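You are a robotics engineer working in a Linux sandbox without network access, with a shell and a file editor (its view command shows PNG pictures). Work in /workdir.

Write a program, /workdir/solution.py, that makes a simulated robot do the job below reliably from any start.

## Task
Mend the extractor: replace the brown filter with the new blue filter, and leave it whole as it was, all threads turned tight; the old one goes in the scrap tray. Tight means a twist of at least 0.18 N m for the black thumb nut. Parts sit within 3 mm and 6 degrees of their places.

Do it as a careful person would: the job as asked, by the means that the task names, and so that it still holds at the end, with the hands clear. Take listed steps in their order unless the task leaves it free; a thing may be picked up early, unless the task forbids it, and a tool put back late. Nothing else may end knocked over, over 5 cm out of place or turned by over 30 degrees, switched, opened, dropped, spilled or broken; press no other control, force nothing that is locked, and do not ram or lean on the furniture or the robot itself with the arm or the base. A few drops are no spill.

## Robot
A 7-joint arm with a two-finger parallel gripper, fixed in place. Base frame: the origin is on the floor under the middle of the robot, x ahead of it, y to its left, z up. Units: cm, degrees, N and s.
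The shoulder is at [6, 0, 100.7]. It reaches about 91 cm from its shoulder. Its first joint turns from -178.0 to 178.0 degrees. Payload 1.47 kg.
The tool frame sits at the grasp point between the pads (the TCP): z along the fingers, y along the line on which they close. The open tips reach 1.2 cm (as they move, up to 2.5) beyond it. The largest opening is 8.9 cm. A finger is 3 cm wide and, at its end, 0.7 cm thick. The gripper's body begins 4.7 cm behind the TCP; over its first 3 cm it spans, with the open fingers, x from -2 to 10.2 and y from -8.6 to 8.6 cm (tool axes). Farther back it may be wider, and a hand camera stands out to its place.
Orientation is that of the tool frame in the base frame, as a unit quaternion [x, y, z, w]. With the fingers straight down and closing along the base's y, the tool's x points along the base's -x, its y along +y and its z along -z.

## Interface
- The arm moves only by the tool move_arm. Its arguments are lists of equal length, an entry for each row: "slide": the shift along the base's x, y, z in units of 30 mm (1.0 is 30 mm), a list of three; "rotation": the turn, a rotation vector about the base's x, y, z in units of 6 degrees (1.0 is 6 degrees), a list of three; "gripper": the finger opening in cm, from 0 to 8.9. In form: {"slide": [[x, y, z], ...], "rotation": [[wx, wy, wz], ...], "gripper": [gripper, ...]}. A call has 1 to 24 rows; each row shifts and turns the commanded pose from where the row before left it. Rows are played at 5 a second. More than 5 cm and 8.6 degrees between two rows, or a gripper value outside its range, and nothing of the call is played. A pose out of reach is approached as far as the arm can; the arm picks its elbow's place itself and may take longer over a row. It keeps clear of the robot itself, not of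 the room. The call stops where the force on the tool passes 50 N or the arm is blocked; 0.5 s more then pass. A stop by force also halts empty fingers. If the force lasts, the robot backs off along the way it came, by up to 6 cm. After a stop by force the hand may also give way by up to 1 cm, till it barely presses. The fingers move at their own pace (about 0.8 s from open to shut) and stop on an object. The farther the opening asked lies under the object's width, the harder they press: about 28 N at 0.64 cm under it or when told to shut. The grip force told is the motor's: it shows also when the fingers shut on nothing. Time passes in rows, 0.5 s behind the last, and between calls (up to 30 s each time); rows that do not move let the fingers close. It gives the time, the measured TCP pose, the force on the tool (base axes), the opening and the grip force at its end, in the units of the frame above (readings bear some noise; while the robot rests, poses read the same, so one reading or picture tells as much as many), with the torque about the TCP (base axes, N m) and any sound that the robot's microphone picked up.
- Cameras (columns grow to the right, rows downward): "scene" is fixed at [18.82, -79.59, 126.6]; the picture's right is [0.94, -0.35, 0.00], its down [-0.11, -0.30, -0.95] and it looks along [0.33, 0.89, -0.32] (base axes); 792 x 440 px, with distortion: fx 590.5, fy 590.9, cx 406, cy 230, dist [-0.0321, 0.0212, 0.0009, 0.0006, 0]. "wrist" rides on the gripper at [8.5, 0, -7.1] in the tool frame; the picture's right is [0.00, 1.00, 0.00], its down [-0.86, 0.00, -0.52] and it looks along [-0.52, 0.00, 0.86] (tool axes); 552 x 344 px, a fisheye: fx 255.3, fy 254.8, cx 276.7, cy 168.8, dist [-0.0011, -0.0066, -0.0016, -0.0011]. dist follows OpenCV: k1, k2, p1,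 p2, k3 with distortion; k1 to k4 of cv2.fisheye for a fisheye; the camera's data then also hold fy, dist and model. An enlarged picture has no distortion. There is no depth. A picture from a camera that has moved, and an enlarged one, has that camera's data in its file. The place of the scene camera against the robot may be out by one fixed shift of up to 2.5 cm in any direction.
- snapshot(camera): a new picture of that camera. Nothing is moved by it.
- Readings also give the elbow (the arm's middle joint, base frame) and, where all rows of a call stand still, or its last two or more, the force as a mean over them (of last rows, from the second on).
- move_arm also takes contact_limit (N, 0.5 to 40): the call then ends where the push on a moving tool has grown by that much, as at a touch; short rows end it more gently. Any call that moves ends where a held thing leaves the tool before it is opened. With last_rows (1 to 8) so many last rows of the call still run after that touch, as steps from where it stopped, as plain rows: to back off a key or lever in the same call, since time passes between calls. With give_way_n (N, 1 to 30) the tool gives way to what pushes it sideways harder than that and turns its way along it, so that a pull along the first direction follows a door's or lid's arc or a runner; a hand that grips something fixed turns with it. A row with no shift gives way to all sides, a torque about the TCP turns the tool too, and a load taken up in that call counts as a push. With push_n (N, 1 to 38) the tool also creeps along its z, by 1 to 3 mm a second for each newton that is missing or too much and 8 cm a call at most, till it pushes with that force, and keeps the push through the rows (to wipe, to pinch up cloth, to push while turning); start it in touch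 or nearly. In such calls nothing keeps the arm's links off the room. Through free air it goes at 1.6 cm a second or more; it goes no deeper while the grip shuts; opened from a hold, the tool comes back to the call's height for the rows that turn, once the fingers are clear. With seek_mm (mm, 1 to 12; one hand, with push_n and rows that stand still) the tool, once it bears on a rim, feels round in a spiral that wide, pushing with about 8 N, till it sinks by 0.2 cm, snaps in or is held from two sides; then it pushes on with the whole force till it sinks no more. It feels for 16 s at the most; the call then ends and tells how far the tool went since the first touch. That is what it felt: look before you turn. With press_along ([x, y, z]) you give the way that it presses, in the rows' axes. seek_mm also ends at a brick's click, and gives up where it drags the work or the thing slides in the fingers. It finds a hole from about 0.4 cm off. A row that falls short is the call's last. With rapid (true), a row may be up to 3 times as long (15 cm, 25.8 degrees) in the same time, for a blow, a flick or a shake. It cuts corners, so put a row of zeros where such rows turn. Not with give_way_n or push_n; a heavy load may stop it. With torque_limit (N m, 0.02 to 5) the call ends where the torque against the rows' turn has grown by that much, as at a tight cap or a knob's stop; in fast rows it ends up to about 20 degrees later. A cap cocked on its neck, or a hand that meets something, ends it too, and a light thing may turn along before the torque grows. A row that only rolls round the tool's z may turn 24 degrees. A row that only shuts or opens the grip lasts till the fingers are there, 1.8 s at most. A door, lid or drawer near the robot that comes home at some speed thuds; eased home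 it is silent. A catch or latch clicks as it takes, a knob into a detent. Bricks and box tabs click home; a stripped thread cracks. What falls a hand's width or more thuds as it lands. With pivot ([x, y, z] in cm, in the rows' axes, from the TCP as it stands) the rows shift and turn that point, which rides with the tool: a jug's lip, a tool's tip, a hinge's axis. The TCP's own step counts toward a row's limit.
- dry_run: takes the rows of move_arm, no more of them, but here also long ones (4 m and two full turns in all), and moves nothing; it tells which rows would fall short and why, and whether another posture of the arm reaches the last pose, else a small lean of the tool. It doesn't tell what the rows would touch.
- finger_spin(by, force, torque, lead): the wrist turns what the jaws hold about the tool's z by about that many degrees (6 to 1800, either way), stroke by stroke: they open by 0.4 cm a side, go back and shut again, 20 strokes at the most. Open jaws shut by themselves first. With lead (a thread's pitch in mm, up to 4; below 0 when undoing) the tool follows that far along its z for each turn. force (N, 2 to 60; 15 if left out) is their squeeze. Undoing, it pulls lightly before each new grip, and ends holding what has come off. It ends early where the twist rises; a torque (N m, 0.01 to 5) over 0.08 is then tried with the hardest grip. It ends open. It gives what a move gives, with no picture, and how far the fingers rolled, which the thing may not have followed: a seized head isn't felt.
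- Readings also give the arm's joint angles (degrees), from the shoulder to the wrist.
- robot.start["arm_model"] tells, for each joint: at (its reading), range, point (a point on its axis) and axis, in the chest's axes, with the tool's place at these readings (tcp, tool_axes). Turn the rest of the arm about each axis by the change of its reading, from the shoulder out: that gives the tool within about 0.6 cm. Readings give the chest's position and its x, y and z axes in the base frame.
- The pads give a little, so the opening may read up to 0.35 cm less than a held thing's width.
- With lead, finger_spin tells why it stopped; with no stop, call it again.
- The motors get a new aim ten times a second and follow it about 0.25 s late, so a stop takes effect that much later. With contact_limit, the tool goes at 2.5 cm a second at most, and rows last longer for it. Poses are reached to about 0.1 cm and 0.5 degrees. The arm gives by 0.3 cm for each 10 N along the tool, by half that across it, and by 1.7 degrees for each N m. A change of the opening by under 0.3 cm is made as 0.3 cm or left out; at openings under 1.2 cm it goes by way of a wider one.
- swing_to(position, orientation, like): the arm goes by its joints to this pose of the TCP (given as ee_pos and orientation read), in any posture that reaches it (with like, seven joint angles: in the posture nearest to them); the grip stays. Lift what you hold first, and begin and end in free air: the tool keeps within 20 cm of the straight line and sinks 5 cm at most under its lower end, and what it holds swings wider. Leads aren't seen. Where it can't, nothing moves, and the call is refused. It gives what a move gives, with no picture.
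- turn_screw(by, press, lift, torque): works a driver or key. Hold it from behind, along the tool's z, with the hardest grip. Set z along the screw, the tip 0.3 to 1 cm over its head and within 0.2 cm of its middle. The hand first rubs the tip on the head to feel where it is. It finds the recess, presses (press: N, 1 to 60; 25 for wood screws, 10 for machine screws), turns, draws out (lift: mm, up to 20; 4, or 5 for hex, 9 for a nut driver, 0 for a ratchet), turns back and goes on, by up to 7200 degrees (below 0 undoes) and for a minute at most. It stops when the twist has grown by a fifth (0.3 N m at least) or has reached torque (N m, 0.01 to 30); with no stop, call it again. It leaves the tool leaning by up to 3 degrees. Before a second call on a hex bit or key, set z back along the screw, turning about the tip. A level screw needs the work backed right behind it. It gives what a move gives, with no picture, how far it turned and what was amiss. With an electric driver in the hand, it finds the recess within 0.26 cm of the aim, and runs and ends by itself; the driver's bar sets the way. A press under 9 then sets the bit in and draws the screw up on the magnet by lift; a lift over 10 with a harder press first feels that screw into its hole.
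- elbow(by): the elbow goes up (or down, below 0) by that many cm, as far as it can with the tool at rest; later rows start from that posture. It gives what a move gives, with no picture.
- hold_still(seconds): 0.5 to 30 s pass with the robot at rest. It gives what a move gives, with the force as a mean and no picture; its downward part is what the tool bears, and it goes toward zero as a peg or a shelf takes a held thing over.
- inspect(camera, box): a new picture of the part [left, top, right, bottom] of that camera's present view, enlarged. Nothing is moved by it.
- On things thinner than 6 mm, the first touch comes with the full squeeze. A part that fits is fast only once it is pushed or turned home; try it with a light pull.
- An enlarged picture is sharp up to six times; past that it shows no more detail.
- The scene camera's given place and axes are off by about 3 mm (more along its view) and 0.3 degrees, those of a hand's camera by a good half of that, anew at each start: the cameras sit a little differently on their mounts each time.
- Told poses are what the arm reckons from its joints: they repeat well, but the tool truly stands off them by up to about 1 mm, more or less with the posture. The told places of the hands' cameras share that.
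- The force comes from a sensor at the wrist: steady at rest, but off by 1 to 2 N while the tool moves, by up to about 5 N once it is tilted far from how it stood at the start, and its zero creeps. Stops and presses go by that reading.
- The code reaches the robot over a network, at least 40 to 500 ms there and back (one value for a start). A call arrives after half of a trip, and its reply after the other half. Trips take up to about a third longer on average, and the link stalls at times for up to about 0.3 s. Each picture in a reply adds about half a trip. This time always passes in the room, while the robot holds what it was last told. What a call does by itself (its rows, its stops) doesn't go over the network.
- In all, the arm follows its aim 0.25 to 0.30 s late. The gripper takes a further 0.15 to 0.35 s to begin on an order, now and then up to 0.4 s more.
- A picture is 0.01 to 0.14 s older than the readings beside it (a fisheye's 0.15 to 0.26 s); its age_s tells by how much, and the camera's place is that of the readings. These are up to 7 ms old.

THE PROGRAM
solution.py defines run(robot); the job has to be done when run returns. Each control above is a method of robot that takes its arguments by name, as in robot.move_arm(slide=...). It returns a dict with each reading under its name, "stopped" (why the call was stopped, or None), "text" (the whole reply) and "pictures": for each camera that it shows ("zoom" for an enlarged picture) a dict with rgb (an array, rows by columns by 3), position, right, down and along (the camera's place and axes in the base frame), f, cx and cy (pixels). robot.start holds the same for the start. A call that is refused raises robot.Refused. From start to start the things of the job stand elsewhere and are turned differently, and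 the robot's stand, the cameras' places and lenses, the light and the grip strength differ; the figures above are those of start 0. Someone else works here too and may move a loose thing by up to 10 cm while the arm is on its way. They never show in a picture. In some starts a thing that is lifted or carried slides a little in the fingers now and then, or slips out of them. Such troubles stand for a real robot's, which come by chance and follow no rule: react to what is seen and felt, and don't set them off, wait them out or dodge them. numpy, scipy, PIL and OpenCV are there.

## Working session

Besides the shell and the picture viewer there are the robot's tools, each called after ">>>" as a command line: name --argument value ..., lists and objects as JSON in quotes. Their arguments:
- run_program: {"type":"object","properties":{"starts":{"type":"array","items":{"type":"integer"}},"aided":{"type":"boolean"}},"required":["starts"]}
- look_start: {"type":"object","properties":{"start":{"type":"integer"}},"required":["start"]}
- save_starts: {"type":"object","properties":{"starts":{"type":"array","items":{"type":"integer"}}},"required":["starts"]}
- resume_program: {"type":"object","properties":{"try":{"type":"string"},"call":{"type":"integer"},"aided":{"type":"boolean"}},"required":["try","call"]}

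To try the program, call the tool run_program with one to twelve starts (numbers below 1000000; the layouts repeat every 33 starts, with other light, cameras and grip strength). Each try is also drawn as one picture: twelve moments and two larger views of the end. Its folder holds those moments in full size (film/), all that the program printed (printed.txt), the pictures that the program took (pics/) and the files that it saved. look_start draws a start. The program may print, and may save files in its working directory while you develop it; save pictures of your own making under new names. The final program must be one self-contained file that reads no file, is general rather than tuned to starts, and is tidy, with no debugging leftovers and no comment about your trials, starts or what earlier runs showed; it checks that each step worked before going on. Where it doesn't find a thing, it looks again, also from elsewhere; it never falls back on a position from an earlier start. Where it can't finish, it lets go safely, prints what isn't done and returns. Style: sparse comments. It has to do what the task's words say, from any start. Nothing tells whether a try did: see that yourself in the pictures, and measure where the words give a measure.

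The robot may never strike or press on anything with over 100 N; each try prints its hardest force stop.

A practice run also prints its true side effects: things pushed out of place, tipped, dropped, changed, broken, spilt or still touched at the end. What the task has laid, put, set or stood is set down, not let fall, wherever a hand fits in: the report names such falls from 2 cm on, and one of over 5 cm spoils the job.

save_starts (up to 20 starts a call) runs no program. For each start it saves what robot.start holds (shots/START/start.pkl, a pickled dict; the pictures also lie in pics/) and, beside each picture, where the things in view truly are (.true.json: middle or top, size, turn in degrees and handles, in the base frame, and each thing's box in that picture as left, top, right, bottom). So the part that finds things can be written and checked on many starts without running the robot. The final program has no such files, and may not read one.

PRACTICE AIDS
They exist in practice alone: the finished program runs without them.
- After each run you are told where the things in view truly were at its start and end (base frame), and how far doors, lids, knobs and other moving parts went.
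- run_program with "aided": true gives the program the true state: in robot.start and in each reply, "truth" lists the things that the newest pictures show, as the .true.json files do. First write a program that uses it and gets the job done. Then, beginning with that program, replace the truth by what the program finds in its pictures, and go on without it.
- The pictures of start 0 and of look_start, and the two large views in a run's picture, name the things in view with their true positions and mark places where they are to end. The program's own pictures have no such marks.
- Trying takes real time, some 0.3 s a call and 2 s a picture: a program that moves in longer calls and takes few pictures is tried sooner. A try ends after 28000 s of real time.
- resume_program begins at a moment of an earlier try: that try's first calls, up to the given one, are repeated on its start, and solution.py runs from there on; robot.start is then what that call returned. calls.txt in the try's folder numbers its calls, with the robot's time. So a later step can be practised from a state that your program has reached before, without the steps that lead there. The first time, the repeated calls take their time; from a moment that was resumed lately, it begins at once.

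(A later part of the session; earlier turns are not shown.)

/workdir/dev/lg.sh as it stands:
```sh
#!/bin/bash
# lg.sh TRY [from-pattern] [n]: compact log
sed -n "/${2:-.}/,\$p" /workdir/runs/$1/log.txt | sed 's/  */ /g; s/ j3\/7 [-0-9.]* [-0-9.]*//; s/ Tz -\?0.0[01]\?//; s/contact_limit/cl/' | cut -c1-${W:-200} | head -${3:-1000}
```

>>> run_program --starts '[35,36,4,5,6,7,9,10,11,12,13,15]' --aided true

```text
start 35: the program ran to its end; ended at 790 s after 246 calls; force stops 0; side effects: none; picture: runs/015_start35/film.png
truly, at the start (base frame, cm): white fume extractor middle [49.7, 30.2, 81.3], turned -84.0 degrees; blue filter middle [49.6, 64.6, 75.7], turned -114.0 degrees; pleated paper filter middle [49.7, 30.2, 83.4], turned -84.0 degrees; green felt filter middle [49.7, 30.2, 85.4], turned -84.0 degrees; grey filter cover middle [49.7, 30.2, 86.7], turned -84.0 degrees; black thumb nut middle [49.7, 30.2, 88.1], turned -84.0 degrees; brown filter middle [49.7, 30.2, 80.9], turned -84.0 degrees; scrap tray top [45.6, 10.7, 74.4], turned -74.0 degrees; scrap tray middle [45.6, 10.7, 75.2], turned -74.0 degrees
truly, at the end (base frame, cm): white fume extractor middle [49.7, 30.2, 81.3], turned -84.0 degrees; grey filter cover middle [49.7, 30.3, 86.7], turned -84.0 degrees; black thumb nut middle [49.7, 30.2, 88.1], turned 28.0 degrees; brown filter middle [45.5, 10.7, 75.7], turned -53.0 degrees; scrap tray top [45.6, 10.7, 74.4], turned -74.0 degrees; scrap tray middle [45.6, 10.7, 75.2], turned -74.0 degrees; extractor leaflet middle [78.0, 33.9, 87.3], turned -90.0 degrees
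calls 246 sim 789.5 real 1083 done True []

start 36: the program ran to its end; ended at 774 s after 240 calls; force stops 0; side effects: none; picture: runs/015_start36/film.png
truly, at the start (base frame, cm): white fume extractor middle [48.6, 37.7, 81.3], turned -122.0 degrees; blue filter middle [49.3, 67.4, 75.7], turned -94.0 degrees; pleated paper filter middle [48.6, 37.7, 83.4], turned -122.0 degrees; green felt filter middle [48.6, 37.7, 85.4], turned -122.0 degrees; grey filter cover middle [48.6, 37.7, 86.7], turned -122.0 degrees; black thumb nut middle [48.6, 37.7, 88.1], turned -122.0 degrees; brown filter middle [48.6, 37.7, 80.9], turned -122.0 degrees; scrap tray top [54.1, 18.8, 74.4], turned -90.0 degrees
truly, at the end (base frame, cm): white fume extractor middle [48.6, 37.6, 81.3], turned -122.0 degrees; blue filter middle [48.7, 37.7, 80.9], turned -109.0 degrees; pleated paper filter middle [48.7, 37.6, 83.4], turned -122.0 degrees; green felt filter middle [48.7, 37.7, 85.4], turned -122.0 degrees; grey filter cover middle [48.7, 37.7, 86.7], turned -122.0 degrees; black thumb nut middle [48.6, 37.6, 88.1], turned -160.0 degrees; brown filter middle [54.1, 18.8, 75.7], turned -142.0 degrees; scrap tray top [54.1, 18.8, 74.4], turned -90.0 degrees; scrap tray middle [54.1, 18.8, 75.2], turned -90.0 degrees; extractor leaflet middle [80.4, 34.5, 87.3], turned -96.0 degrees
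calls 240 sim 773.5 real 1104 done True []

start 4: the program ran to its end; ended at 785 s after 253 calls; force stops 0; side effects: none; picture: runs/015_start4/film.png
truly, at the start (base frame, cm): white fume extractor middle [48.1, 41.4, 81.3], turned -146.0 degrees; blue filter middle [52.9, 62.6, 75.7], turned -81.0 degrees; pleated paper filter middle [48.1, 41.4, 83.4], turned -146.0 degrees; green felt filter middle [48.1, 41.4, 85.4], turned -146.0 degrees; grey filter cover middle [48.1, 41.4, 86.7], turned -146.0 degrees; black thumb nut middle [48.1, 41.4, 88.1], turned -146.0 degrees; brown filter middle [48.1, 41.4, 80.9], turned -146.0 degrees; scrap tray top [55.3, 7.8, 74.4], turned -95.0 degrees
truly, at the end (base frame, cm): white fume extractor middle [48.0, 41.4, 81.3], turned -146.0 degrees; blue filter middle [48.1, 41.4, 80.9], turned -88.0 degrees; pleated paper filter middle [48.1, 41.4, 83.4], turned -146.0 degrees; green felt filter middle [48.1, 41.4, 85.4], turned -147.0 degrees; grey filter cover middle [47.9, 41.4, 86.7], turned -147.0 degrees; black thumb nut middle [48.0, 41.4, 88.1], turned -158.0 degrees; brown filter middle [55.3, 7.8, 75.7], turned 178.0 degrees; scrap tray top [55.3, 7.8, 74.4], turned -95.0 degrees; spares tray middle [52.9, 62.6, 74.6], turned -81.0 degrees; extractor leaflet middle [79.4, 40.1, 87.3], turned -93.0 degrees
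calls 253 sim 785.1 real 1103 done True []

start 5: the program ran to its end; ended at 940 s after 345 calls; force stops 0; side effects: none; picture: runs/015_start5/film.png
truly, at the start (base frame, cm): white fume extractor middle [43.4, 28.3, 81.3], turned -84.0 degrees; blue filter middle [47.2, 60.3, 75.7], turned -58.0 degrees; pleated paper filter middle [43.4, 28.3, 83.4], turned -84.0 degrees; green felt filter middle [43.4, 28.3, 85.4], turned -84.0 degrees; grey filter cover middle [43.4, 28.3, 86.7], turned -84.0 degrees; black thumb nut middle [43.4, 28.3, 88.1], turned -84.0 degrees; brown filter middle [43.4, 28.3, 80.9], turned -84.0 degrees; scrap tray top [46.1, 5.9, 74.4], turned -79.0 degrees; scrap tray middle [46.1, 5.9, 75.2], turned -79.0 degrees; extractor leaflet middle [76.0, 29.4, 87.3], turned -83.0 degrees
truly, at the end (base frame, cm): white fume extractor middle [43.4, 28.3, 81.3], turned -84.0 degrees; blue filter middle [43.5, 28.3, 80.9], turned -117.0 degrees; pleated paper filter middle [43.5, 28.3, 83.4], turned -85.0 degrees; green felt filter middle [43.5, 28.3, 85.4], turned -86.0 degrees; grey filter cover middle [43.5, 28.3, 86.7], turned -84.0 degrees; black thumb nut middle [43.4, 28.3, 88.1], turned -146.0 degrees; brown filter middle [46.2, 6.0, 75.7], turned -122.0 degrees; scrap tray top [46.1, 5.9, 74.4], turned -79.0 degrees; scrap tray middle [46.1, 5.9, 75.2], turned -79.0 degrees; extractor leaflet middle [76.0, 29.4, 87.3], turned -83.0 degrees
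calls 345 sim 939.5 real 1302 done True ['646:the fingers did not get round the thumb nut']

start 6: the program ran to its end; ended at 831 s after 242 calls; force stops 0; side effects: none; picture: runs/015_start6/film.png
truly, at the start (base frame, cm): white fume extractor middle [63.3, 22.9, 81.3], turned -102.0 degrees; blue filter middle [64.4, 56.7, 75.7], turned -74.0 degrees; pleated paper filter middle [63.3, 22.9, 83.4], turned -102.0 degrees; green felt filter middle [63.3, 22.9, 85.4], turned -102.0 degrees; grey filter cover middle [63.3, 22.9, 86.7], turned -102.0 degrees; black thumb nut middle [63.3, 22.9, 88.1], turned -102.0 degrees; brown filter middle [63.3, 22.9, 80.9], turned -102.0 degrees; scrap tray top [70.8, -0.5, 74.4], turned -74.0 degrees; spares tray middle [64.4, 56.7, 74.6], turned -74.0 degrees
truly, at the end (base frame, cm): white fume extractor middle [63.3, 22.9, 81.3], turned -102.0 degrees; blue filter middle [63.3, 22.9, 80.9], turned -96.0 degrees; pleated paper filter middle [63.3, 22.9, 83.4], turned -102.0 degrees; green felt filter middle [63.3, 23.0, 85.4], turned -102.0 degrees; grey filter cover middle [63.3, 23.0, 86.7], turned -102.0 degrees; black thumb nut middle [63.3, 22.9, 88.1], turned -149.0 degrees; brown filter middle [70.7, -0.4, 75.7], turned -124.0 degrees; scrap tray top [70.8, -0.5, 74.4], turned -74.0 degrees; scrap tray middle [70.8, -0.5, 75.2], turned -74.0 degrees
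calls 242 sim 830.7 real 1189 done True []

start 7: the program ran to its end; ended at 739 s after 242 calls; force stops 0; side effects: none; picture: runs/015_start7/film.png
truly, at the start (base frame, cm): white fume extractor middle [48.7, 47.5, 81.3], turned -110.0 degrees; blue filter middle [51.8, 64.7, 75.7], turned -103.0 degrees; pleated paper filter middle [48.7, 47.5, 83.4], turned -110.0 degrees; green felt filter middle [48.7, 47.5, 85.4], turned -110.0 degrees; grey filter cover middle [48.7, 47.5, 86.7], turned -110.0 degrees; black thumb nut middle [48.7, 47.5, 88.1], turned -110.0 degrees; brown filter middle [48.7, 47.5, 80.9], turned -110.0 degrees; scrap tray top [54.2, 18.9, 74.4], turned -103.0 degrees; scrap tray middle [54.2, 18.9, 75.2], turned -103.0 degrees
truly, at the end (base frame, cm): white fume extractor middle [48.7, 47.5, 81.3], turned -110.0 degrees; blue filter middle [48.7, 47.5, 80.9], turned -99.0 degrees; pleated paper filter middle [48.7, 47.6, 83.4], turned -110.0 degrees; green felt filter middle [48.7, 47.6, 85.4], turned -110.0 degrees; grey filter cover middle [48.7, 47.5, 86.7], turned -117.0 degrees; black thumb nut middle [48.7, 47.5, 88.1], turned -154.0 degrees; brown filter middle [54.1, 19.0, 75.7], turned -136.0 degrees; scrap tray top [54.2, 18.9, 74.4], turned -103.0 degrees; spares tray middle [51.8, 64.7, 74.6], turned -103.0 degrees; scrap tray middle [54.2, 18.9, 75.2], turned -103.0 degrees; extractor leaflet middle [82.5, 41.4, 87.3], turned -87.0 degrees
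calls 242 sim 739.2 real 1043 done True []

start 9: the program ran to its end; ended at 534 s after 188 calls; force stops 0; side effects: none; picture: runs/015_start9/film.png
truly, at the start (base frame, cm): white fume extractor middle [42.9, 29.7, 81.3], turned -121.0 degrees; blue filter middle [53.4, 55.8, 75.7], turned -111.0 degrees; pleated paper filter middle [42.9, 29.7, 83.4], turned -121.0 degrees; green felt filter middle [42.9, 29.7, 85.4], turned -121.0 degrees; grey filter cover middle [42.9, 29.7, 86.7], turned -121.0 degrees; black thumb nut middle [42.9, 29.7, 88.1], turned -121.0 degrees; brown filter middle [42.9, 29.7, 80.9], turned -121.0 degrees; scrap tray top [50.2, 0.9, 74.4], turned -61.0 degrees; scrap tray middle [50.2, 0.9, 75.2], turned -61.0 degrees
truly, at the end (base frame, cm): white fume extractor middle [42.9, 29.7, 81.3], turned -121.0 degrees; blue filter middle [42.9, 29.8, 80.9], turned -161.0 degrees; pleated paper filter middle [43.0, 29.8, 83.4], turned -121.0 degrees; green felt filter middle [42.6, 45.1, 74.8], turned -109.0 degrees; grey filter cover middle [51.6, 17.1, 74.5], turned -139.0 degrees; black thumb nut middle [39.2, 13.6, 74.8], turned -143.0 degrees; brown filter middle [50.2, 1.0, 75.7], turned 131.0 degrees; scrap tray top [50.2, 0.9, 74.4], turned -61.0 degrees; spares tray middle [53.4, 55.8, 74.6], turned -111.0 degrees; extractor leaflet middle [76.9, 37.9, 87.3], turned -98.0 degrees
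(f"the hand did not get to {place.round(1)}: {stopped or 'out of reach'}")
<run_path>.Trouble: the hand did not get to [42.6 45.  87. ]: out of reach

calls 188 sim 534.4 real 655 done False ['253:the part slipped out of the fingers', '513:the hand did not get to [42.6 45.  87. ]: out of reach', '514:the hand did not get to [42.8 44.6 94. ]: out of reach', '522:the hand did not get to [42.6 45.  87. ]: out of reach', '523:the hand did not get to [42.9 44.6 94. ]: out of reach', '528:the hand did not get to [42.6 45.  94. ]: out of reach', '534:the hand did not get to [42.6 45.  87. ]: out of reach']

start 10: the program ran to its end; ended at 821 s after 243 calls; force stops 0; side effects: none; picture: runs/015_start10/film.png
truly, at the start (base frame, cm): white fume extractor middle [50.5, 26.3, 81.3], turned -32.0 degrees; blue filter middle [49.5, 55.9, 75.7], turned -118.0 degrees; pleated paper filter middle [50.5, 26.3, 83.4], turned -32.0 degrees; green felt filter middle [50.5, 26.3, 85.4], turned -32.0 degrees; grey filter cover middle [50.5, 26.3, 86.7], turned -32.0 degrees; black thumb nut middle [50.5, 26.3, 88.1], turned -32.0 degrees; brown filter middle [50.5, 26.3, 80.9], turned -32.0 degrees; scrap tray top [54.0, 7.5, 74.4], turned -79.0 degrees; spares tray middle [49.5, 55.9, 74.6], turned -118.0 degrees
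truly, at the end (base frame, cm): white fume extractor middle [50.5, 26.3, 81.3], turned -32.0 degrees; blue filter middle [50.5, 26.3, 80.9], turned -159.0 degrees; pleated paper filter middle [50.5, 26.3, 83.4], turned -31.0 degrees; green felt filter middle [50.5, 26.3, 85.4], turned -31.0 degrees; grey filter cover middle [50.5, 26.3, 86.7], turned -31.0 degrees; black thumb nut middle [50.5, 26.3, 88.1], turned -75.0 degrees; brown filter middle [53.9, 7.5, 75.7], turned -33.0 degrees; scrap tray top [54.0, 7.5, 74.4], turned -79.0 degrees; scrap tray middle [54.0, 7.5, 75.2], turned -79.0 degrees; extractor leaflet middle [78.6, 25.5, 87.3], turned -95.0 degrees
calls 243 sim 820.8 real 1107 done True []

start 11: the program ran to its end; ended at 752 s after 238 calls; force stops 0; side effects: none; picture: runs/015_start11/film.png
truly, at the start (base frame, cm): white fume extractor middle [66.1, 30.8, 81.3], turned -131.0 degrees; blue filter middle [62.3, 56.3, 75.7], turned -87.0 degrees; pleated paper filter middle [66.1, 30.8, 83.4], turned -131.0 degrees; green felt filter middle [66.1, 30.8, 85.4], turned -131.0 degrees; grey filter cover middle [66.1, 30.8, 86.7], turned -131.0 degrees; black thumb nut middle [66.1, 30.8, 88.1], turned -131.0 degrees; brown filter middle [66.1, 30.8, 80.9], turned -131.0 degrees; scrap tray top [64.1, 7.2, 74.4], turned -98.0 degrees
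truly, at the end (base frame, cm): white fume extractor middle [66.1, 30.8, 81.3], turned -131.0 degrees; blue filter middle [66.1, 30.9, 80.9], turned -106.0 degrees; pleated paper filter middle [66.1, 30.8, 83.4], turned -130.0 degrees; green felt filter middle [66.1, 30.8, 85.4], turned -130.0 degrees; grey filter cover middle [66.0, 30.8, 86.7], turned -131.0 degrees; black thumb nut middle [66.1, 30.8, 88.1], turned -176.0 degrees; brown filter middle [64.1, 7.3, 75.7], turned -152.0 degrees; scrap tray top [64.1, 7.2, 74.4], turned -98.0 degrees; scrap tray middle [64.1, 7.2, 75.2], turned -98.0 degrees; extractor leaflet middle [90.9, 20.7, 87.3], turned -78.0 degrees; spares tray middle [62.3, 56.3, 74.6], turned -87.0 degrees
calls 238 sim 752.1 real 1108 done True []

start 12: the program ran to its end; ended at 757 s after 243 calls; force stops 0; side effects: none; picture: runs/015_start12/film.png
truly, at the start (base frame, cm): white fume extractor middle [53.3, 19.3, 81.3], turned -84.0 degrees; blue filter middle [49.5, 45.5, 75.7], turned -60.0 degrees; pleated paper filter middle [53.3, 19.3, 83.4], turned -84.0 degrees; green felt filter middle [53.3, 19.3, 85.4], turned -84.0 degrees; grey filter cover middle [53.3, 19.3, 86.7], turned -84.0 degrees; black thumb nut middle [53.3, 19.3, 88.1], turned -84.0 degrees; brown filter middle [53.3, 19.3, 80.9], turned -84.0 degrees; scrap tray top [49.5, 2.5, 74.4], turned -104.0 degrees
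truly, at the end (base frame, cm): white fume extractor middle [53.3, 19.3, 81.3], turned -84.0 degrees; blue filter middle [53.3, 19.3, 80.9], turned -104.0 degrees; pleated paper filter middle [53.3, 19.3, 83.4], turned -83.0 degrees; green felt filter middle [53.3, 19.3, 85.4], turned -80.0 degrees; grey filter cover middle [53.3, 19.4, 86.7], turned -82.0 degrees; black thumb nut middle [53.3, 19.3, 88.1], turned -123.0 degrees; brown filter middle [49.5, 2.5, 75.7], turned -113.0 degrees; scrap tray top [49.5, 2.5, 74.4], turned -104.0 degrees; scrap tray middle [49.5, 2.5, 75.2], turned -104.0 degrees; extractor leaflet middle [79.1, 11.1, 87.3], turned -79.0 degrees; spares tray middle [49.5, 45.5, 74.6], turned -60.0 degrees
calls 243 sim 756.6 real 1105 done True []

start 13: the program ran to its end; ended at 739 s after 253 calls; force stops 0; side effects: none; picture: runs/015_start13/film.png
truly, at the start (base frame, cm): white fume extractor middle [49.3, 25.4, 81.3], turned -72.0 degrees; blue filter middle [53.3, 57.5, 75.7], turned -79.0 degrees; pleated paper filter middle [49.3, 25.4, 83.4], turned -72.0 degrees; green felt filter middle [49.3, 25.4, 85.4], turned -72.0 degrees; grey filter cover middle [49.3, 25.4, 86.7], turned -72.0 degrees; black thumb nut middle [49.3, 25.4, 88.1], turned -72.0 degrees; brown filter middle [49.3, 25.4, 80.9], turned -72.0 degrees; scrap tray top [52.0, 1.3, 74.4], turned -116.0 degrees; scrap tray middle [52.0, 1.3, 75.2], turned -116.0 degrees
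truly, at the end (base frame, cm): white fume extractor middle [49.3, 25.4, 81.3], turned -72.0 degrees; blue filter middle [49.3, 25.4, 80.9], turned -119.0 degrees; pleated paper filter middle [49.4, 25.4, 83.4], turned -72.0 degrees; green felt filter middle [49.4, 25.4, 85.4], turned -72.0 degrees; grey filter cover middle [49.3, 25.4, 86.7], turned -72.0 degrees; black thumb nut middle [49.3, 25.4, 88.1], turned -109.0 degrees; brown filter middle [51.8, 1.4, 75.7], turned -121.0 degrees; scrap tray top [52.0, 1.3, 74.4], turned -116.0 degrees; scrap tray middle [52.0, 1.3, 75.2], turned -116.0 degrees
calls 253 sim 738.6 real 1050 done True []

start 15: the program ran to its end; ended at 758 s after 239 calls; force stops 0; side effects: none; picture: runs/015_start15/film.png
truly, at the start (base frame, cm): white fume extractor middle [51.6, 19.7, 81.3], turned -68.0 degrees; blue filter middle [51.0, 54.3, 75.7], turned -115.0 degrees; pleated paper filter middle [51.6, 19.7, 83.4], turned -68.0 degrees; green felt filter middle [51.6, 19.7, 85.4], turned -68.0 degrees; grey filter cover middle [51.6, 19.7, 86.7], turned -68.0 degrees; black thumb nut middle [51.6, 19.7, 88.1], turned -68.0 degrees; brown filter middle [51.6, 19.7, 80.9], turned -68.0 degrees; scrap tray top [53.3, -1.2, 74.4], turned -99.0 degrees; spares tray middle [51.0, 54.3, 74.6], turned -115.0 degrees; scrap tray middle [53.3, -1.2, 75.2], turned -99.0 degrees
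truly, at the end (base frame, cm): white fume extractor middle [51.6, 19.7, 81.3], turned -68.0 degrees; blue filter middle [51.6, 19.8, 80.9], turned -173.0 degrees; pleated paper filter middle [51.6, 19.7, 83.4], turned -68.0 degrees; green felt filter middle [51.6, 19.7, 85.4], turned -68.0 degrees; grey filter cover middle [51.6, 19.7, 86.7], turned -68.0 degrees; black thumb nut middle [51.6, 19.7, 88.1], turned -101.0 degrees; brown filter middle [53.1, -1.1, 75.7], turned -59.0 degrees; scrap tray top [53.3, -1.2, 74.4], turned -99.0 degrees; scrap tray middle [53.3, -1.2, 75.2], turned -99.0 degrees; extractor leaflet middle [80.7, 16.7, 87.3], turned -72.0 degrees
calls 239 sim 757.8 real 1061 done True []
```

```bash
cd /workdir; python3 dev/sum.py 015
```

```text
015_start4 seek 2 press 1 | 563.1 > search thumb nut
015_start5 seek 1 press 0 | 581.0 > search thumb nut ; 593.3 > search thumb nut ; 605.4 > search thumb nut ; 617.4 > search thumb nut ; 629.4 > search thumb nut ; 641.6 > search thumb nut
015_start6 seek 1 press 0 | 412.9 SLID brown filter [-0.1 -0.   0.2]
015_start7 seek 0 press 0 | 
015_start9 seek 0 press 0 | 253.9 ! TROUBLE in set_down the part slipped out of the fingers ; 513.6 ! TROUBLE in pick_up the hand did not get to [42.6 45.  87. ]: out of reach ; 514.9 ! TROUBLE in recover the hand did not get to [42.8 44.6 94. ]: out of reach ; 522.7 ! TROUBLE in pick_up the hand did not get to [42.6 45.  87. ]: out of reach ; 523.9 ! TROUBLE in recover the hand did not get to [42.9 44.6 94. ]: out of reach ; 528.4 ! TROUBLE in pick_up the hand did not get to [42.6 45.  94. ]: out of reach
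015_start10 seek 1 press 0 | 
015_start11 seek 1 press 0 | 
015_start12 seek 0 press 0 | 
015_start13 seek 0 press 0 | 526.4 > search thumb nut
015_start15 seek 1 press 0 | 
015_start35 seek 1 press 0 | 
015_start36 seek 1 press 0 | 
```

```bash
cd /workdir; ls src dev | tr '\n' ' '; echo; grep -n -B16 -A14 'TROUBLE in set_down' runs/015_start9/log.txt | sed 's/  */ /g' | cut -c1-210 | grep -v fit_shape; echo ...; grep -B9 -A3 -m1 'TROUBLE in pick_up' runs/015_start9/log.txt | sed 's/  */ /g' | cut -c1-200; grep -E 'elbo' runs/015_start9/log.txt | sed 's/  */ /g' | cut -c1-150
```

```text
dev: build.sh e1.py e2.py e3.py e4.py e5.py g1.py geo.py harness.py lg.sh lib0.py mont.py pic.py r.py resume.sh sum.py t1.py t2.py t3.py vis.py  src: a_head.py b_vision.py c_arm.py d_job.py 
108- 247.8 < gauge True 
109- 247.8 hold [-0.24 0.03 3.1 ] [ 0.01 0.01 -1. ] world [42.71 29.56 89.38]
110- 247.8 > park thumb nut
111- 247.8 < free_spot [39. 13.5 74. ] 
112- 247.8 > set_down [39. 13.5 74. ]
113- 247.8 < best_hand [22.25 0] 
114- 250.2 #36 move [42.84 29.7 93.98] y40 t0.2 F [0.3, -0.1, -0.2] Tz 0.0 w 2.87 j3/7 20.6 -0.7 
115- 250.2 TRUE black thumb nut [42.8 29.7 91.7] yaw -125.0 tilt 1
116- 252.4 #37 move [39.22 13.64 93.96] y22 t-0.0 F [0.3, -0.2, -0.2] Tz 0.0 w 2.87 j3/7 11.0 -3.3 
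117- 252.4 TRUE black thumb nut [39.2 13.6 91.7] yaw -143.0 tilt 1
118- 253.9 #38 move [39.29 13.58 87.02] y22 t-0.4 F [0.1, -0.3, 0.0] Tz 0.0 w 0.0 j3/7 11.5 -3.3 STOP row 5: the held thing left the tool
119- 253.9 TRUE black thumb nut [39.2 13.6 74.8] yaw -143.0 tilt 0
120: 253.9 ! TROUBLE in set_down the part slipped out of the fingers
121- 253.9 > recover
122- 256.0 #39 move [39.28 13.58 87.02] y22 t-0.3 F [-0.1, -0.1, 0.0] Tz 0.0 w 4.69 j3/7 11.5 -3.3 
123- 257.8 #40 move [39.25 13.61 94.03] y22 t-0.3 F [0.1, -0.3, 0.0] Tz 0.0 w 4.69 j3/7 10.6 -3.9 
124- 257.8 > shift cover park
125- 257.8 > take_off cover
126- 257.8 > reach_onto_rod cover
127- 257.8 < best_hand [38.82 0] 
128- 259.6 #41 move [39.26 13.61 94.02] y22 t-0.3 F [0.2, -0.3, -0.1] Tz 0.01 w 7.49 j3/7 10.6 -3.9 
129- 259.6 > measure_rod 38.82 0
130- 261.8 #42 move [42.96 29.64 93.96] y39 t-0.3 F [0.1, 0.0, 0.2] Tz 0.0 w 7.49 j3/7 20.7 0.8 
131- 261.8 #43 inspect {'box': [181, 49, 373, 240]}
133- 261.8 rod [42.85 29.64 74. ] mount 
...
 507.3 < on_rod Fit([42.89 29.68 82.13] lean 0.1 sup 0.89) 
 507.3 < sits True 
 507.3 > shift felt filter thread
 507.3 > pick_up felt filter
 507.3 < best_hand [50.90 0] 
 509.0 #170 move [42.85 29.77 93.95] y39 t0.3 F [0.1, 0.3, -0.5] Tz 0.01 w 7.38 j3/7 -101.6 8.8 
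 511.0 #171 move [42.61 44.25 94.01] y51 t-0.1 F [-0.5, 0.3, -0.5] Tz 0.01 w 7.38 j3/7 -90.7 33.8 
 512.2 #172 elbo {'by': 10} [42.65 44.19 94.04] y51 t-0.2 F [0.2, 0.3, -0.3] Tz 0.0 w 7.38 j3/7 -92.0 33.3 
 513.6 #173 move [42.79 44.56 89.68] y50 t0.2 F [-0.1, 0.2, -0.5] Tz 0.01 w 7.38 j3/7 -89.1 36.8 
 513.6 ! TROUBLE in pick_up the hand did not get to [42.6 45. 87. ]: out of reach
 513.6 > recover
 514.9 #174 move [42.97 44.47 91.89] y50 t0.5 F [0.1, 0.2, -0.3] Tz 0.01 w 7.38 j3/7 -93.7 34.4 
 514.9 ! TROUBLE in recover the hand did not get to [42.8 44.6 94. ]: out of reach
 311.0 #69 elbo {'by': 10} [42.49 45. 94. ] y51 t0.1 F [0.1, 0.2, -0.4] Tz 0.01 w 5.6 j3/7 25.3 7.3 
 396.8 #108 elbo {'by': 10} [38.5 10.27 98.05] y-39 t36.1 F [0.6, 0.3, -0.7] Tz -0.03 w 5.6 j3/7 14.3 90.2 
 445.5 #135 elbo {'by': 10} [35.58 29.73 94.04] y-1 t36.0 F [1.0, -0.6, -1.4] Tz 0.07 w 5.6 j3/7 -29.7 100.1 
 470.5 #148 elbo {'by': 10} [ 64.99 -10.95 93.99] y-11 t0.0 F [0.2, 0.3, -0.1] Tz 0.01 w 7.35 j3/7 -170.9 2.8 
 492.5 #159 elbo {'by': 10} [39.33 26.79 93.96] y39 t-0.1 F [0.2, 0.0, -0.6] Tz 0.01 w 5.6 j3/7 -127.2 -7.8 
 512.2 #172 elbo {'by': 10} [42.65 44.19 94.04] y51 t-0.2 F [0.2, 0.3, -0.3] Tz 0.0 w 7.38 j3/7 -92.0 33.3 
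 521.1 #179 elbo {'by': 10} [43.21 44.32 94. ] y85 t0.5 F [0.1, 0.4, -0.2] Tz 0.0 w 7.38 j3/7 -92.7 -1.8 
 533.0 #187 elbo {'by': 10} [43.32 44.43 94.2 ] y60 t1.0 F [0.3, 0.0, -0.2] Tz 0.0 w 7.38 j3/7 -92.7 23.0 
```

```bash
cd /workdir && dev/lg.sh 015_start5 'shift thumb nut start' 32 | cut -c1-150; for s in 4 13; do grep -B8 -m1 '> search' runs/015_start$s/log.txt | sed 's/  */ /g' | cut -c1-150; done
```

```text
 571.8 > shift thumb nut start_nut
 571.8 > pick_up thumb nut
 571.8 < best_hand [53.81 0] 
 573.9 #226 move [43.44 28.29 93.92] y37 t-0.1 F [-0.6, 0.0, 0.0] w 4.71 
 576.0 #227 move [38.93 44.97 93.89] y54 t-0.0 F [0.2, -0.4, 0.5] w 4.71 
 577.8 #228 move [38.95 44.93 86.9 ] y53 t0.2 F [-0.8, -0.7, -0.4] w 4.71 
 581.0 #229 move {'cl': 6} [38.9 44.96 81.04] y54 t0.1 F [0.0, -0.3, 0.1] w 4.71 
 581.0 #230 inspect {'box': [211, 113, 345, 247]}
 581.0 < find_part [[[39.03 45.1 ] 0.66]] 
 581.0 < fit_shape Fit([39.07 45.13 74.01] lean 1.2 sup 0.58) 
 581.0 < find_part [[[39.15 45.22] 0.65]] 
 581.0 < fit_shape Fit([39.1 45.18 74.09] lean 1.6 sup 0.59) 
 581.0 > search thumb nut
 581.0 > lookout [38.91 44.98 73.87]
 583.8 #231 move [38.94 45. 93.95] y54 t0.1 F [-0.3, -0.4, 0.0] w 4.71 
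 585.7 #232 move [ 35.41 40.17 106.87] y54 t30.1 F [-0.2, 0.0, -0.2]2 w 4.71 
 585.7 #233 snapshot {}
 585.7 < find_part [[[38.91 45.18] 0.85] [[25.71 43.78] 0.51] [[41.91 31.98] 0.44]] 
 585.7 #234 inspect {'box': [236, 108, 319, 191]}
 585.7 < find_part [[[39.15 44.94] 0.62]] 
 585.7 < fit_shape Fit([39.06 45.07 74.07] lean 0.0 sup 0.97) 
 585.7 < face_likeness 1.00 
 585.7 < spot Fit([39.06 45.07 74.07] lean 0.0 sup 0.97) 
 585.7 < best_hand [53.74 0] 
 588.4 #235 move [39.01 45.07 93.82] y54 t-0.4 F [-0.3, -0.6, 0.3] w 4.71 
 590.0 #236 move [39.1 45.04 86.97] y54 t-0.0 F [-0.3, -0.1, 0.0] w 4.71 
 593.3 #237 move {'cl': 6} [39.05 45.11 81.19] y54 t-0.0 F [0.0, -0.5, 0.1] w 4.71 
 593.3 #238 inspect {'box': [211, 114, 346, 249]}
 593.3 < find_part [[[39.06 45.19] 0.67]] 
 593.3 < fit_shape Fit([39.18 45.25 74.2 ] lean 2.5 sup 0.62) 
 593.3 > search thumb nut
 593.3 > lookout [39.06 45.07 74.07]
 556.2 #214 move [47.82 41.36 94.03] y45 t-0.1 F [-0.6, -0.2, -0.1] Tz -0.03 w 4.71 j3/7 17.6 4.9 
 558.2 #215 move [39.46 25.54 94.12] y38 t-0.3 F [-0.3, -0.3, 0.1] Tz -0.02 w 4.71 j3/7 14.6 -2.4 
 559.9 #216 move [39.45 25.53 87.09] y37 t0.0 F [-0.4, 0.1, 0.1] Tz -0.02 w 4.71 j3/7 15.3 -0.4 
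 563.1 #217 move {'contact_limit': 6} [39.49 25.52 81.2 ] y37 t0.0 F [-0.6, 0.1, 0.1] Tz -0.02 w 4.71 j3/7 15.1 2.8 
 563.1 TRUE black thumb nut [39.8 32.8 74.8] yaw -158.0 tilt 0
 563.1 #218 inspect {'box': [206, 118, 340, 252]}
 563.1 < find_part [] 
 563.1 < find_part [] 
 563.1 > search thumb nut
 521.7 #217 move [44.95 41.92 94. ] y47 t-0.2 F [-0.2, 0.0, 0.4] Tz 0.01 w 4.72 j3/7 -11.9 -3.2 
 523.2 #218 move [45.05 41.97 87.04] y47 t0.0 F [0.0, 0.1, 0.3] Tz 0.01 w 4.72 j3/7 -13.4 -4.7 
 526.4 #219 move {'contact_limit': 6} [44.96 41.92 81.1 ] y47 t-0.2 F [0.2, -0.3, 0.3] Tz 0.01 w 4.72 j3/7 -12.2 -5.0 
 526.4 #220 inspect {'box': [207, 114, 343, 250]}
 526.4 < find_part [[[44.97 41.94] 0.65]] 
 526.4 < fit_shape Fit([45.02 41.98 73.98] lean 0.1 sup 0.62) 
 526.4 < find_part [[[45.09 42.06] 0.65]] 
 526.4 < fit_shape Fit([45.02 41.98 73.99] lean 0.1 sup 0.62) 
 526.4 > search thumb nut
```

```bash
cd /workdir && wc -l src/*.py && cat src/a_head.py src/b_vision.py
```

```text
   64 src/a_head.py
  311 src/b_vision.py
  147 src/c_arm.py
  574 src/d_job.py
 1096 total
"""Swap the fume extractor's brown filter for the blue one. Lengths are in cm, angles in degrees."""
from collections import namedtuple

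import cv2
import numpy as np
from scipy.ndimage import distance_transform_edt, gaussian_filter1d, label, maximum_filter
from scipy.optimize import least_squares
from scipy.signal import fftconvolve
from scipy.spatial.transform import Rotation

# foot and rim bound the outer wall; bite is where the finger tips end; all from the underside.
Part = namedtuple("Part", "name radius height foot rim hole bite hue")
NUT = Part("thumb nut", 1.5, 1.6, 0.4, 1.55, 0.4, 0.5, None)
COVER = Part("cover", 2.89, 1.1, 0.0, 0.8, 0.36, 0.2, None)
FELT = Part("felt filter", 2.79, 1.6, 0.0, 1.6, 0.47, 0.3, 144)
PAPER = Part("paper filter", 2.79, 2.4, 0.0, 2.4, 0.47, 0.35, 54)
BROWN = Part("brown filter", 2.79, 2.6, 0.0, 2.6, 0.47, 0.35, 72)
BLUE = Part("blue filter", 2.79, 2.6, 0.0, 2.6, 0.47, 0.35, 283)
MENDED = [BLUE, PAPER, FELT, COVER, NUT]

# The extractor and the trays, heights from the bench top.
BODY_HALF, BODY_TOP = 5.8, 5.0
SEAT_RADIUS, SEAT_TOP = 3.385, 5.6
ROD_TOP, PITCH_MM = 14.5, 1.0
TRAY_SIDE, TRAY_RIM, TRAY_FLOOR = 13.4, 2.4, 0.4
USUAL_BENCH = 74.0

# N m: well over the 0.18 asked for, and too little to turn the loose extractor along.
TWIST = 0.3

SHOULDER = np.array([6.0, 0.0, 100.7])
UP = np.array([0.0, 0.0, 1.0])


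class Trouble(Exception):
    """A step did not work out."""


class Slipped(Trouble):
    """The held part has left the fingers."""


def azimuth(point):
    return np.degrees(np.arctan2(point[1] - SHOULDER[1], point[0] - SHOULDER[0]))


def heading(angle):
    return np.array([np.cos(np.radians(angle)), np.sin(np.radians(angle)), 0.0])


def at(point, z):
    return np.array([point[0], point[1], z])


def apart(a, b):
    return float(np.hypot(a[0] - b[0], a[1] - b[1]))


def turned(degrees):
    return Rotation.from_rotvec(degrees, degrees=True)


def wrapped(angle):
    return (angle + 180) % 360 - 180


# ---------------------------------------------------------------- pictures

class Grid:
    """A square of cells in the horizontal plane."""

    def __init__(self, centre, half, step):
        ticks = np.arange(-round(half / step), round(half / step) + 1) * step
        self.step = step
        self.x, self.y = np.meshgrid(centre[0] + ticks, centre[1] + ticks, indexing="ij")

    def away(self, point):
        return np.hypot(self.x - point[0], self.y - point[1])

    def point(self, cell):
        return np.array([self.x[cell], self.y[cell]])

    def read(self, values, points):
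        cells = np.rint((points[..., :2] - self.point((0, 0))) / self.step).astype(int)
        cells = cells.clip(0, len(self.x) - 1)
        return values[cells[..., 0], cells[..., 1]]

    def stencil(self, reach):
        """Offsets of the cells around one, as complex numbers."""
        near = Grid((0, 0), reach + 3 * self.step, self.step)
        return near.x + 1j * near.y

    def peaks(self, score, least, count):
        tops = (score == maximum_filter(score, int(2 / self.step))) & (score > least)
        cells = sorted(zip(*np.nonzero(tops)), key=lambda cell: -score[cell])
        return [(self.point(cell), float(score[cell])) for cell in cells[:count]]


class Camera:
    """A camera as told, with a correction (shift, turn) of its mount."""

    def __init__(self, data, mount):
        self.data = data
        told = np.array([data["right"], data["down"], data["along"]], float)
        self.position = np.asarray(data["position"], float) + mount[:3] @ told
        self.axes = turned(mount[3:]).as_matrix() @ told

    def project(self, points):
        x, y, z = np.moveaxis((points - self.position) @ self.axes.T, -1, 0)
        data = self.data
        if data.get("model") == "fisheye":
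            off = np.hypot(x, y) + 1e-9
            angle = np.minimum(np.arctan2(off, z), 1.5)
            scale = angle * np.polyval([*data["dist"][::-1], 1], angle ** 2) / off
        else:
            scale = 1 / np.maximum(z, 1e-3)
        return np.stack([data["f"] * x * scale + data["cx"],
                         data.get("fy", data["f"]) * y * scale + data["cy"]], -1)

    def scale(self, point):
        """Pixels to a centimetre."""
        a, b = self.project(np.array([point, point + 0.1 * self.axes[0]]))
        return max(np.linalg.norm(a - b) / 0.1, 1e-3)


class View(Camera):
    def __init__(self, data, mount):
        super().__init__(data, mount)
        self.lab = cv2.cvtColor(np.asarray(data["rgb"], np.float32) / 255, cv2.COLOR_RGB2Lab)

    def shows(self, pixels):
        height, width = self.lab.shape[:2]
        u, v = pixels[..., 0], pixels[..., 1]
        inside = (u > 2) & (v > 2) & (u < width - 3) & (v < height - 3)
        if self.data.get("model") == "fisheye":
            inside &= np.hypot(u - self.data["cx"], v - self.data["cy"]) < 0.48 * width
        return inside

    def sample(self, pixels, image=None):
        pixels = pixels.astype(np.float32)
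        return cv2.remap(self.lab if image is None else image, pixels[..., 0], pixels[..., 1],
                         cv2.INTER_LINEAR, borderMode=cv2.BORDER_REPLICATE)

    def flat(self, grid, z):
        """The picture as seen from straight above on the plane z, and where it is valid."""
        points = np.stack([grid.x, grid.y, np.full_like(grid.x, z)], -1)
        pixels = self.project(points)
        blur = max(0.4 * grid.step * self.scale(points.mean((0, 1))), 0.5)
        return self.sample(pixels, cv2.GaussianBlur(self.lab, (0, 0), blur)), self.shows(pixels)


def slopes(lab):
    along_x, along_y = np.gradient(cv2.GaussianBlur(lab, (0, 0), 0.7), axis=(0, 1))
    return along_x + 1j * along_y


def edge_field(lab, valid):
    """Edge directions at twice their angle; the size tends to 1 for any clear edge."""
    slope = slopes(lab)
    return valid * (slope ** 2).sum(-1) / ((abs(slope) ** 2).sum(-1) + 1.5 ** 2)


def correlate(image, kernel):
    return fftconvolve(image, np.conj(kernel[::-1, ::-1]) / abs(kernel).sum(), "same").real


def ring_score(grid, field, radius):
    cells = grid.stencil(radius)
    band = np.exp(-0.5 * ((abs(cells) - radius) / (0.6 * grid.step)) ** 2)
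    return correlate(field, band * np.exp(2j * np.angle(cells)))


def square_score(grid, field, half):
    best = -1
    for yaw in np.radians(np.arange(0, 90, 6)):
        cells = grid.stencil(1.42 * half) * np.exp(-1j * yaw)
        x, y = abs(cells.real), abs(cells.imag)
        band = np.exp(-0.5 * ((np.maximum(x, y) - half) / (0.7 * grid.step)) ** 2)
        best = np.maximum(best, correlate(field, band * np.sign(x - y) * np.exp(2j * yaw)))
    return best


def band_mean(grid, image, inner, outer):
    reach = abs(grid.stencil(outer))
    return correlate(image, ((reach >= inner) & (reach <= outer)).astype(float))


def likeness(part, face, around):
    """How well a face colour (L, a, b) suits the part, from 0 to 1."""
    light, a, b = face
    chroma = np.hypot(a, b) / (light + 16)
    if part.hue is not None:
        off = wrapped(np.degrees(np.arctan2(b, a)) - part.hue)
        return np.clip((chroma - 0.25) / 0.15, 0, 1) * np.exp(-0.5 * (off / 18) ** 2)
    grey = np.clip((0.32 - chroma) / 0.1, 0, 1)
    return grey * np.clip((0.85 - light / around) / 0.15, 0, 1) if part is NUT else grey


def find_part(view, part, grid, floor):
    """Likely places of a part that lies flat at the height floor, the best first."""
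    lab, valid = view.flat(grid, floor + part.rim)
    face = [band_mean(grid, lab[..., k], 0.6, part.radius - 0.4) for k in range(3)]
    around = band_mean(grid, lab[..., 0], part.radius + 1, part.radius + 2) + 1
    score = ring_score(grid, edge_field(lab, valid), part.radius) * likeness(part, face, around)
    return grid.peaks(score, 0.3, 3)


def layers(stack):
    """Each part on the rod with the height of its underside."""
    return list(zip(stack, SEAT_TOP + np.cumsum([0] + [part.height for part in stack])))


def find_extractor(view, grid, bench, stack):
    lab, valid = view.flat(grid, bench + BODY_TOP)
    field = edge_field(lab, valid)
    body = band_mean(grid, lab[..., 0], SEAT_RADIUS + 0.4, BODY_HALF - 0.4)
    middle = band_mean(grid, lab[..., 0], 0, SEAT_RADIUS)
    scores = [ring_score(grid, field, SEAT_RADIUS), square_score(grid, field, BODY_HALF - 0.1)]
    for part, level in layers(stack)[-2:]:
        field = edge_field(*view.flat(grid, bench + level + part.rim))
        scores.append(ring_score(grid, field, part.radius))
    return grid.peaks(np.mean(scores, 0) * np.clip((body - middle) / 10, 0, 1), 0.25, 3)


def find_tray(view, grid, bench):
    """The middle of the red tray, if the picture shows all four of its sides."""
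    lab, valid = view.flat(grid, bench + TRAY_RIM)
    hue = np.degrees(np.arctan2(lab[..., 2], lab[..., 1]))
    red = valid & (lab[..., 1] > 0.3 * (lab[..., 0] + 16)) & (abs(hue - 28) < 17)
    red = cv2.morphologyEx(red.astype(np.uint8), cv2.MORPH_CLOSE, np.ones((3, 3), np.uint8))
    patches, count = label(red)
    for k in range(1, count + 1):
        cells = np.stack([grid.x[patches == k], grid.y[patches == k]], -1).astype(np.float32)
        if len(cells) * grid.step ** 2 > 0.45 * TRAY_SIDE ** 2:
            middle, sides, _ = cv2.minAreaRect(cells)
            if TRAY_SIDE - 1.4 < min(sides) and max(sides) < TRAY_SIDE + 2.2:
                return np.array(middle)
    return None


def bare_bench(view, grid, bench, near):
    """Cells that show plain bench top; its colour is taken from the surroundings of near."""
    lab, valid = view.flat(grid, bench)
    light = cv2.GaussianBlur(lab[..., 0], (0, 0), 0.7) + 16
    tint = cv2.GaussianBlur(lab[..., 1:], (0, 0), 0.7) / light[..., None]
    plain = valid & (np.linalg.norm(slopes(lab), axis=-1) < 0.035 * light)
    sample = plain & (grid.away(near) < 25) & (light > 45) & (np.linalg.norm(tint, axis=-1) < 0.22)
    if sample.sum() * grid.step ** 2 < 200:
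        return np.zeros_like(plain)
    plain &= np.linalg.norm(tint - np.median(tint[sample], 0), axis=-1) < 0.07
    patches, _ = label(plain & (light > 0.55 * np.median(light[sample])))
    return (patches > 0) & (np.bincount(patches.ravel())[patches] * grid.step ** 2 > 220)


# ---------------------------------------------------------------- fitting round outlines

# An edge is (radius, height, kind); a solid (radius, from, to) may hide it.
Shape = namedtuple("Shape", "edges solids")
Fit = namedtuple("Fit", "point axis support")
STANDING = [1, 1, 0.02, 0.01, 0.01]


def part_shape(part, with_foot=True):
    edges = [(part.radius, part.rim, "rim"), (part.hole, part.height, "whole")]
    return Shape(edges + [(part.radius, part.foot, "foot")] * with_foot, [])


def extractor_shape(stack):
    edges = [(SEAT_RADIUS, BODY_TOP, "whole")]
    solids = [(part.radius, level + part.foot, level + part.rim) for part, level in layers(stack)]
    edges += [(part.radius, level + part.rim, "rim") for part, level in layers(stack) if part is NUT]
    return Shape(edges, solids + [(SEAT_RADIUS - 0.35, SEAT_TOP, SEAT_TOP)])


def placed(pose, points):
    """pose is x, y, z and the lean about x and y."""
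    return pose[:3] + turned([pose[3], pose[4], 0]).apply(points)


def outline(shape, pose, eye):
    """The visible points of the shape's edges and their tangents, in its own frame."""
    eye = turned([pose[3], pose[4], 0]).inv().apply(eye - pose[:3])
    points, tangents = [], []
    for radius, height, kind in shape.edges:
        spin = np.exp(2j * np.pi * np.linspace(0, 1, 24 if radius < 1 else 96, endpoint=False))
        ring = np.stack([radius * spin.real, radius * spin.imag, np.full(len(spin), height)], -1)
        facing = spin.real * eye[0] + spin.imag * eye[1] - radius
        seen = {"rim": facing < 0.3, "foot": facing > 0.3, "whole": np.isfinite(facing)}[kind]
        for wide, low, high in shape.solids:
            for z in np.linspace(low, high, 4):
                if z > height + 0.1:
                    cut = ring + (eye - ring) * (z - height) / (eye[2] - height)
                    seen &= np.hypot(cut[:, 0], cut[:, 1]) > wide + 0.15
        points.append(ring[seen])
        tangents.append(np.stack([-spin.imag, spin.real, 0 * spin.real], -1)[seen])
    return np.vstack(points), np.vstack(tangents)


def match_edges(view, camera, shape, pose, window):
    """Pairs outline points with the edges within window of them; also tells the share met."""
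    points, tangents = outline(shape, pose, camera.position)
    pixels = camera.project(placed(pose, points))
    along = camera.project(placed(pose, points + 0.01 * tangents)) - pixels
    along /= np.linalg.norm(along, axis=1, keepdims=True) + 1e-9
    across = along[:, ::-1] * [1, -1]
    if not len(points):
        return points, pixels, across, 0.0
    scale = camera.scale(placed(pose, points).mean(0))
    reach = np.clip(window * scale, 1.5, 60)
    steps = np.arange(-reach - 3, reach + 3, 0.5)
    line = pixels[:, None] + steps[:, None] * across[:, None]
    profile = np.mean([view.sample(line + k * along[:, None]) for k in range(-2, 3)], 0)
    strength = 2 * np.linalg.norm(gaussian_filter1d(profile, 1.8, axis=1, order=1), axis=-1)
    peak = (strength >= np.roll(strength, 1, 1)) & (strength >= np.roll(strength, -1, 1))
    merit = (peak & (abs(steps) <= reach)) * np.sqrt(strength) * np.exp(-0.5 * (steps / reach) ** 2)
    rows, best = np.arange(len(points)), merit.argmax(1).clip(1, len(steps) - 2)
    before, top, after = (strength[rows, best + k] for k in (-1, 0, 1))
    offset = steps[best] + 0.25 * (before - after) / np.minimum(before - 2 * top + after, -1e-6)
    found = (merit[rows, best] > 0) & (top > 0.7) & view.shows(pixels)
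    support = np.mean(found & (abs(offset) < max(0.04 * scale, 1.0)))
    return points[found], (pixels + offset[:, None] * across)[found], across[found], support


def edge_errors(camera, pose, match):
    points, pixels, across, _ = match
    if not len(points):
        return np.zeros(0)
    return ((camera.project(placed(pose, points)) - pixels) * across).sum(1)


def fit_shape(view, shape, point, spread, axis=UP):
    """Refines a place; spread is how far each of the pose's five numbers is expected to be off."""
    lean = np.cross(UP, axis)[:2] / np.sinc(np.arccos(min(axis[2], 1.0)) / np.pi)
    guess = np.r_[point, np.degrees(lean)]
    pose = guess
    for window in (0.3, 0.18, 0.1, 0.06):
        match = match_edges(view, view, shape, pose, window)
        soft = max(0.2 * window * view.scale(pose[:3]), 0.5)

        def errors(x):
            off = edge_errors(view, x, match)
            return np.r_[0.5 * off / np.sqrt(1 + (off / soft) ** 2), (x - guess) / spread]

        pose = least_squares(errors, pose, x_scale=[1, 1, 1, 20, 20], max_nfev=12).x
    support = match_edges(view, view, shape, pose, 0.06)[3]
    return Fit(pose[:3], turned([pose[3], pose[4], 0]).apply(UP), support)


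def fit_mount(views, shape, point):
    """From several views of one upright shape: its place, the camera mount and the worst support."""
    guess = np.r_[point, np.zeros(6)]
    spread = np.array([2, 2, 0.5, 0.15, 0.15, 0.3, 0.17, 0.17, 0.17])
    best = guess
    for window in (0.5, 0.4, 0.25, 0.12, 0.08, 0.08):
        pose = np.r_[best[:3], 0, 0]
        matches = [match_edges(v, Camera(v.data, best[3:]), shape, pose, window) for v in views]
        soft = 20 * window

        def errors(x):
            off = np.concatenate([edge_errors(Camera(v.data, x[3:]), np.r_[x[:3], 0, 0], match)
                                  for v, match in zip(views, matches)])
            return np.r_[0.15 * off / np.sqrt(1 + (off / soft) ** 2), (x - guess) / spread]

        best = least_squares(errors, best, max_nfev=12).x
    return best[:3], best[3:], min(match[3] for match in matches)


def face_likeness(view, part, fit):
    spin = np.exp(2j * np.pi * np.linspace(0, 1, 32, endpoint=False))
    side = np.cross(fit.axis, [1, 0, 0])
    side /= np.linalg.norm(side)
    ring = spin.real[:, None] * side + spin.imag[:, None] * np.cross(fit.axis, side)
    top = fit.point + part.height * fit.axis
    face, around = view.sample(view.project(top + np.array([0.65 * ring, 1.8 * ring]) * part.radius))
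    return float(likeness(part, np.median(face, 0), np.percentile(around[:, 0], 80) + 1))
```

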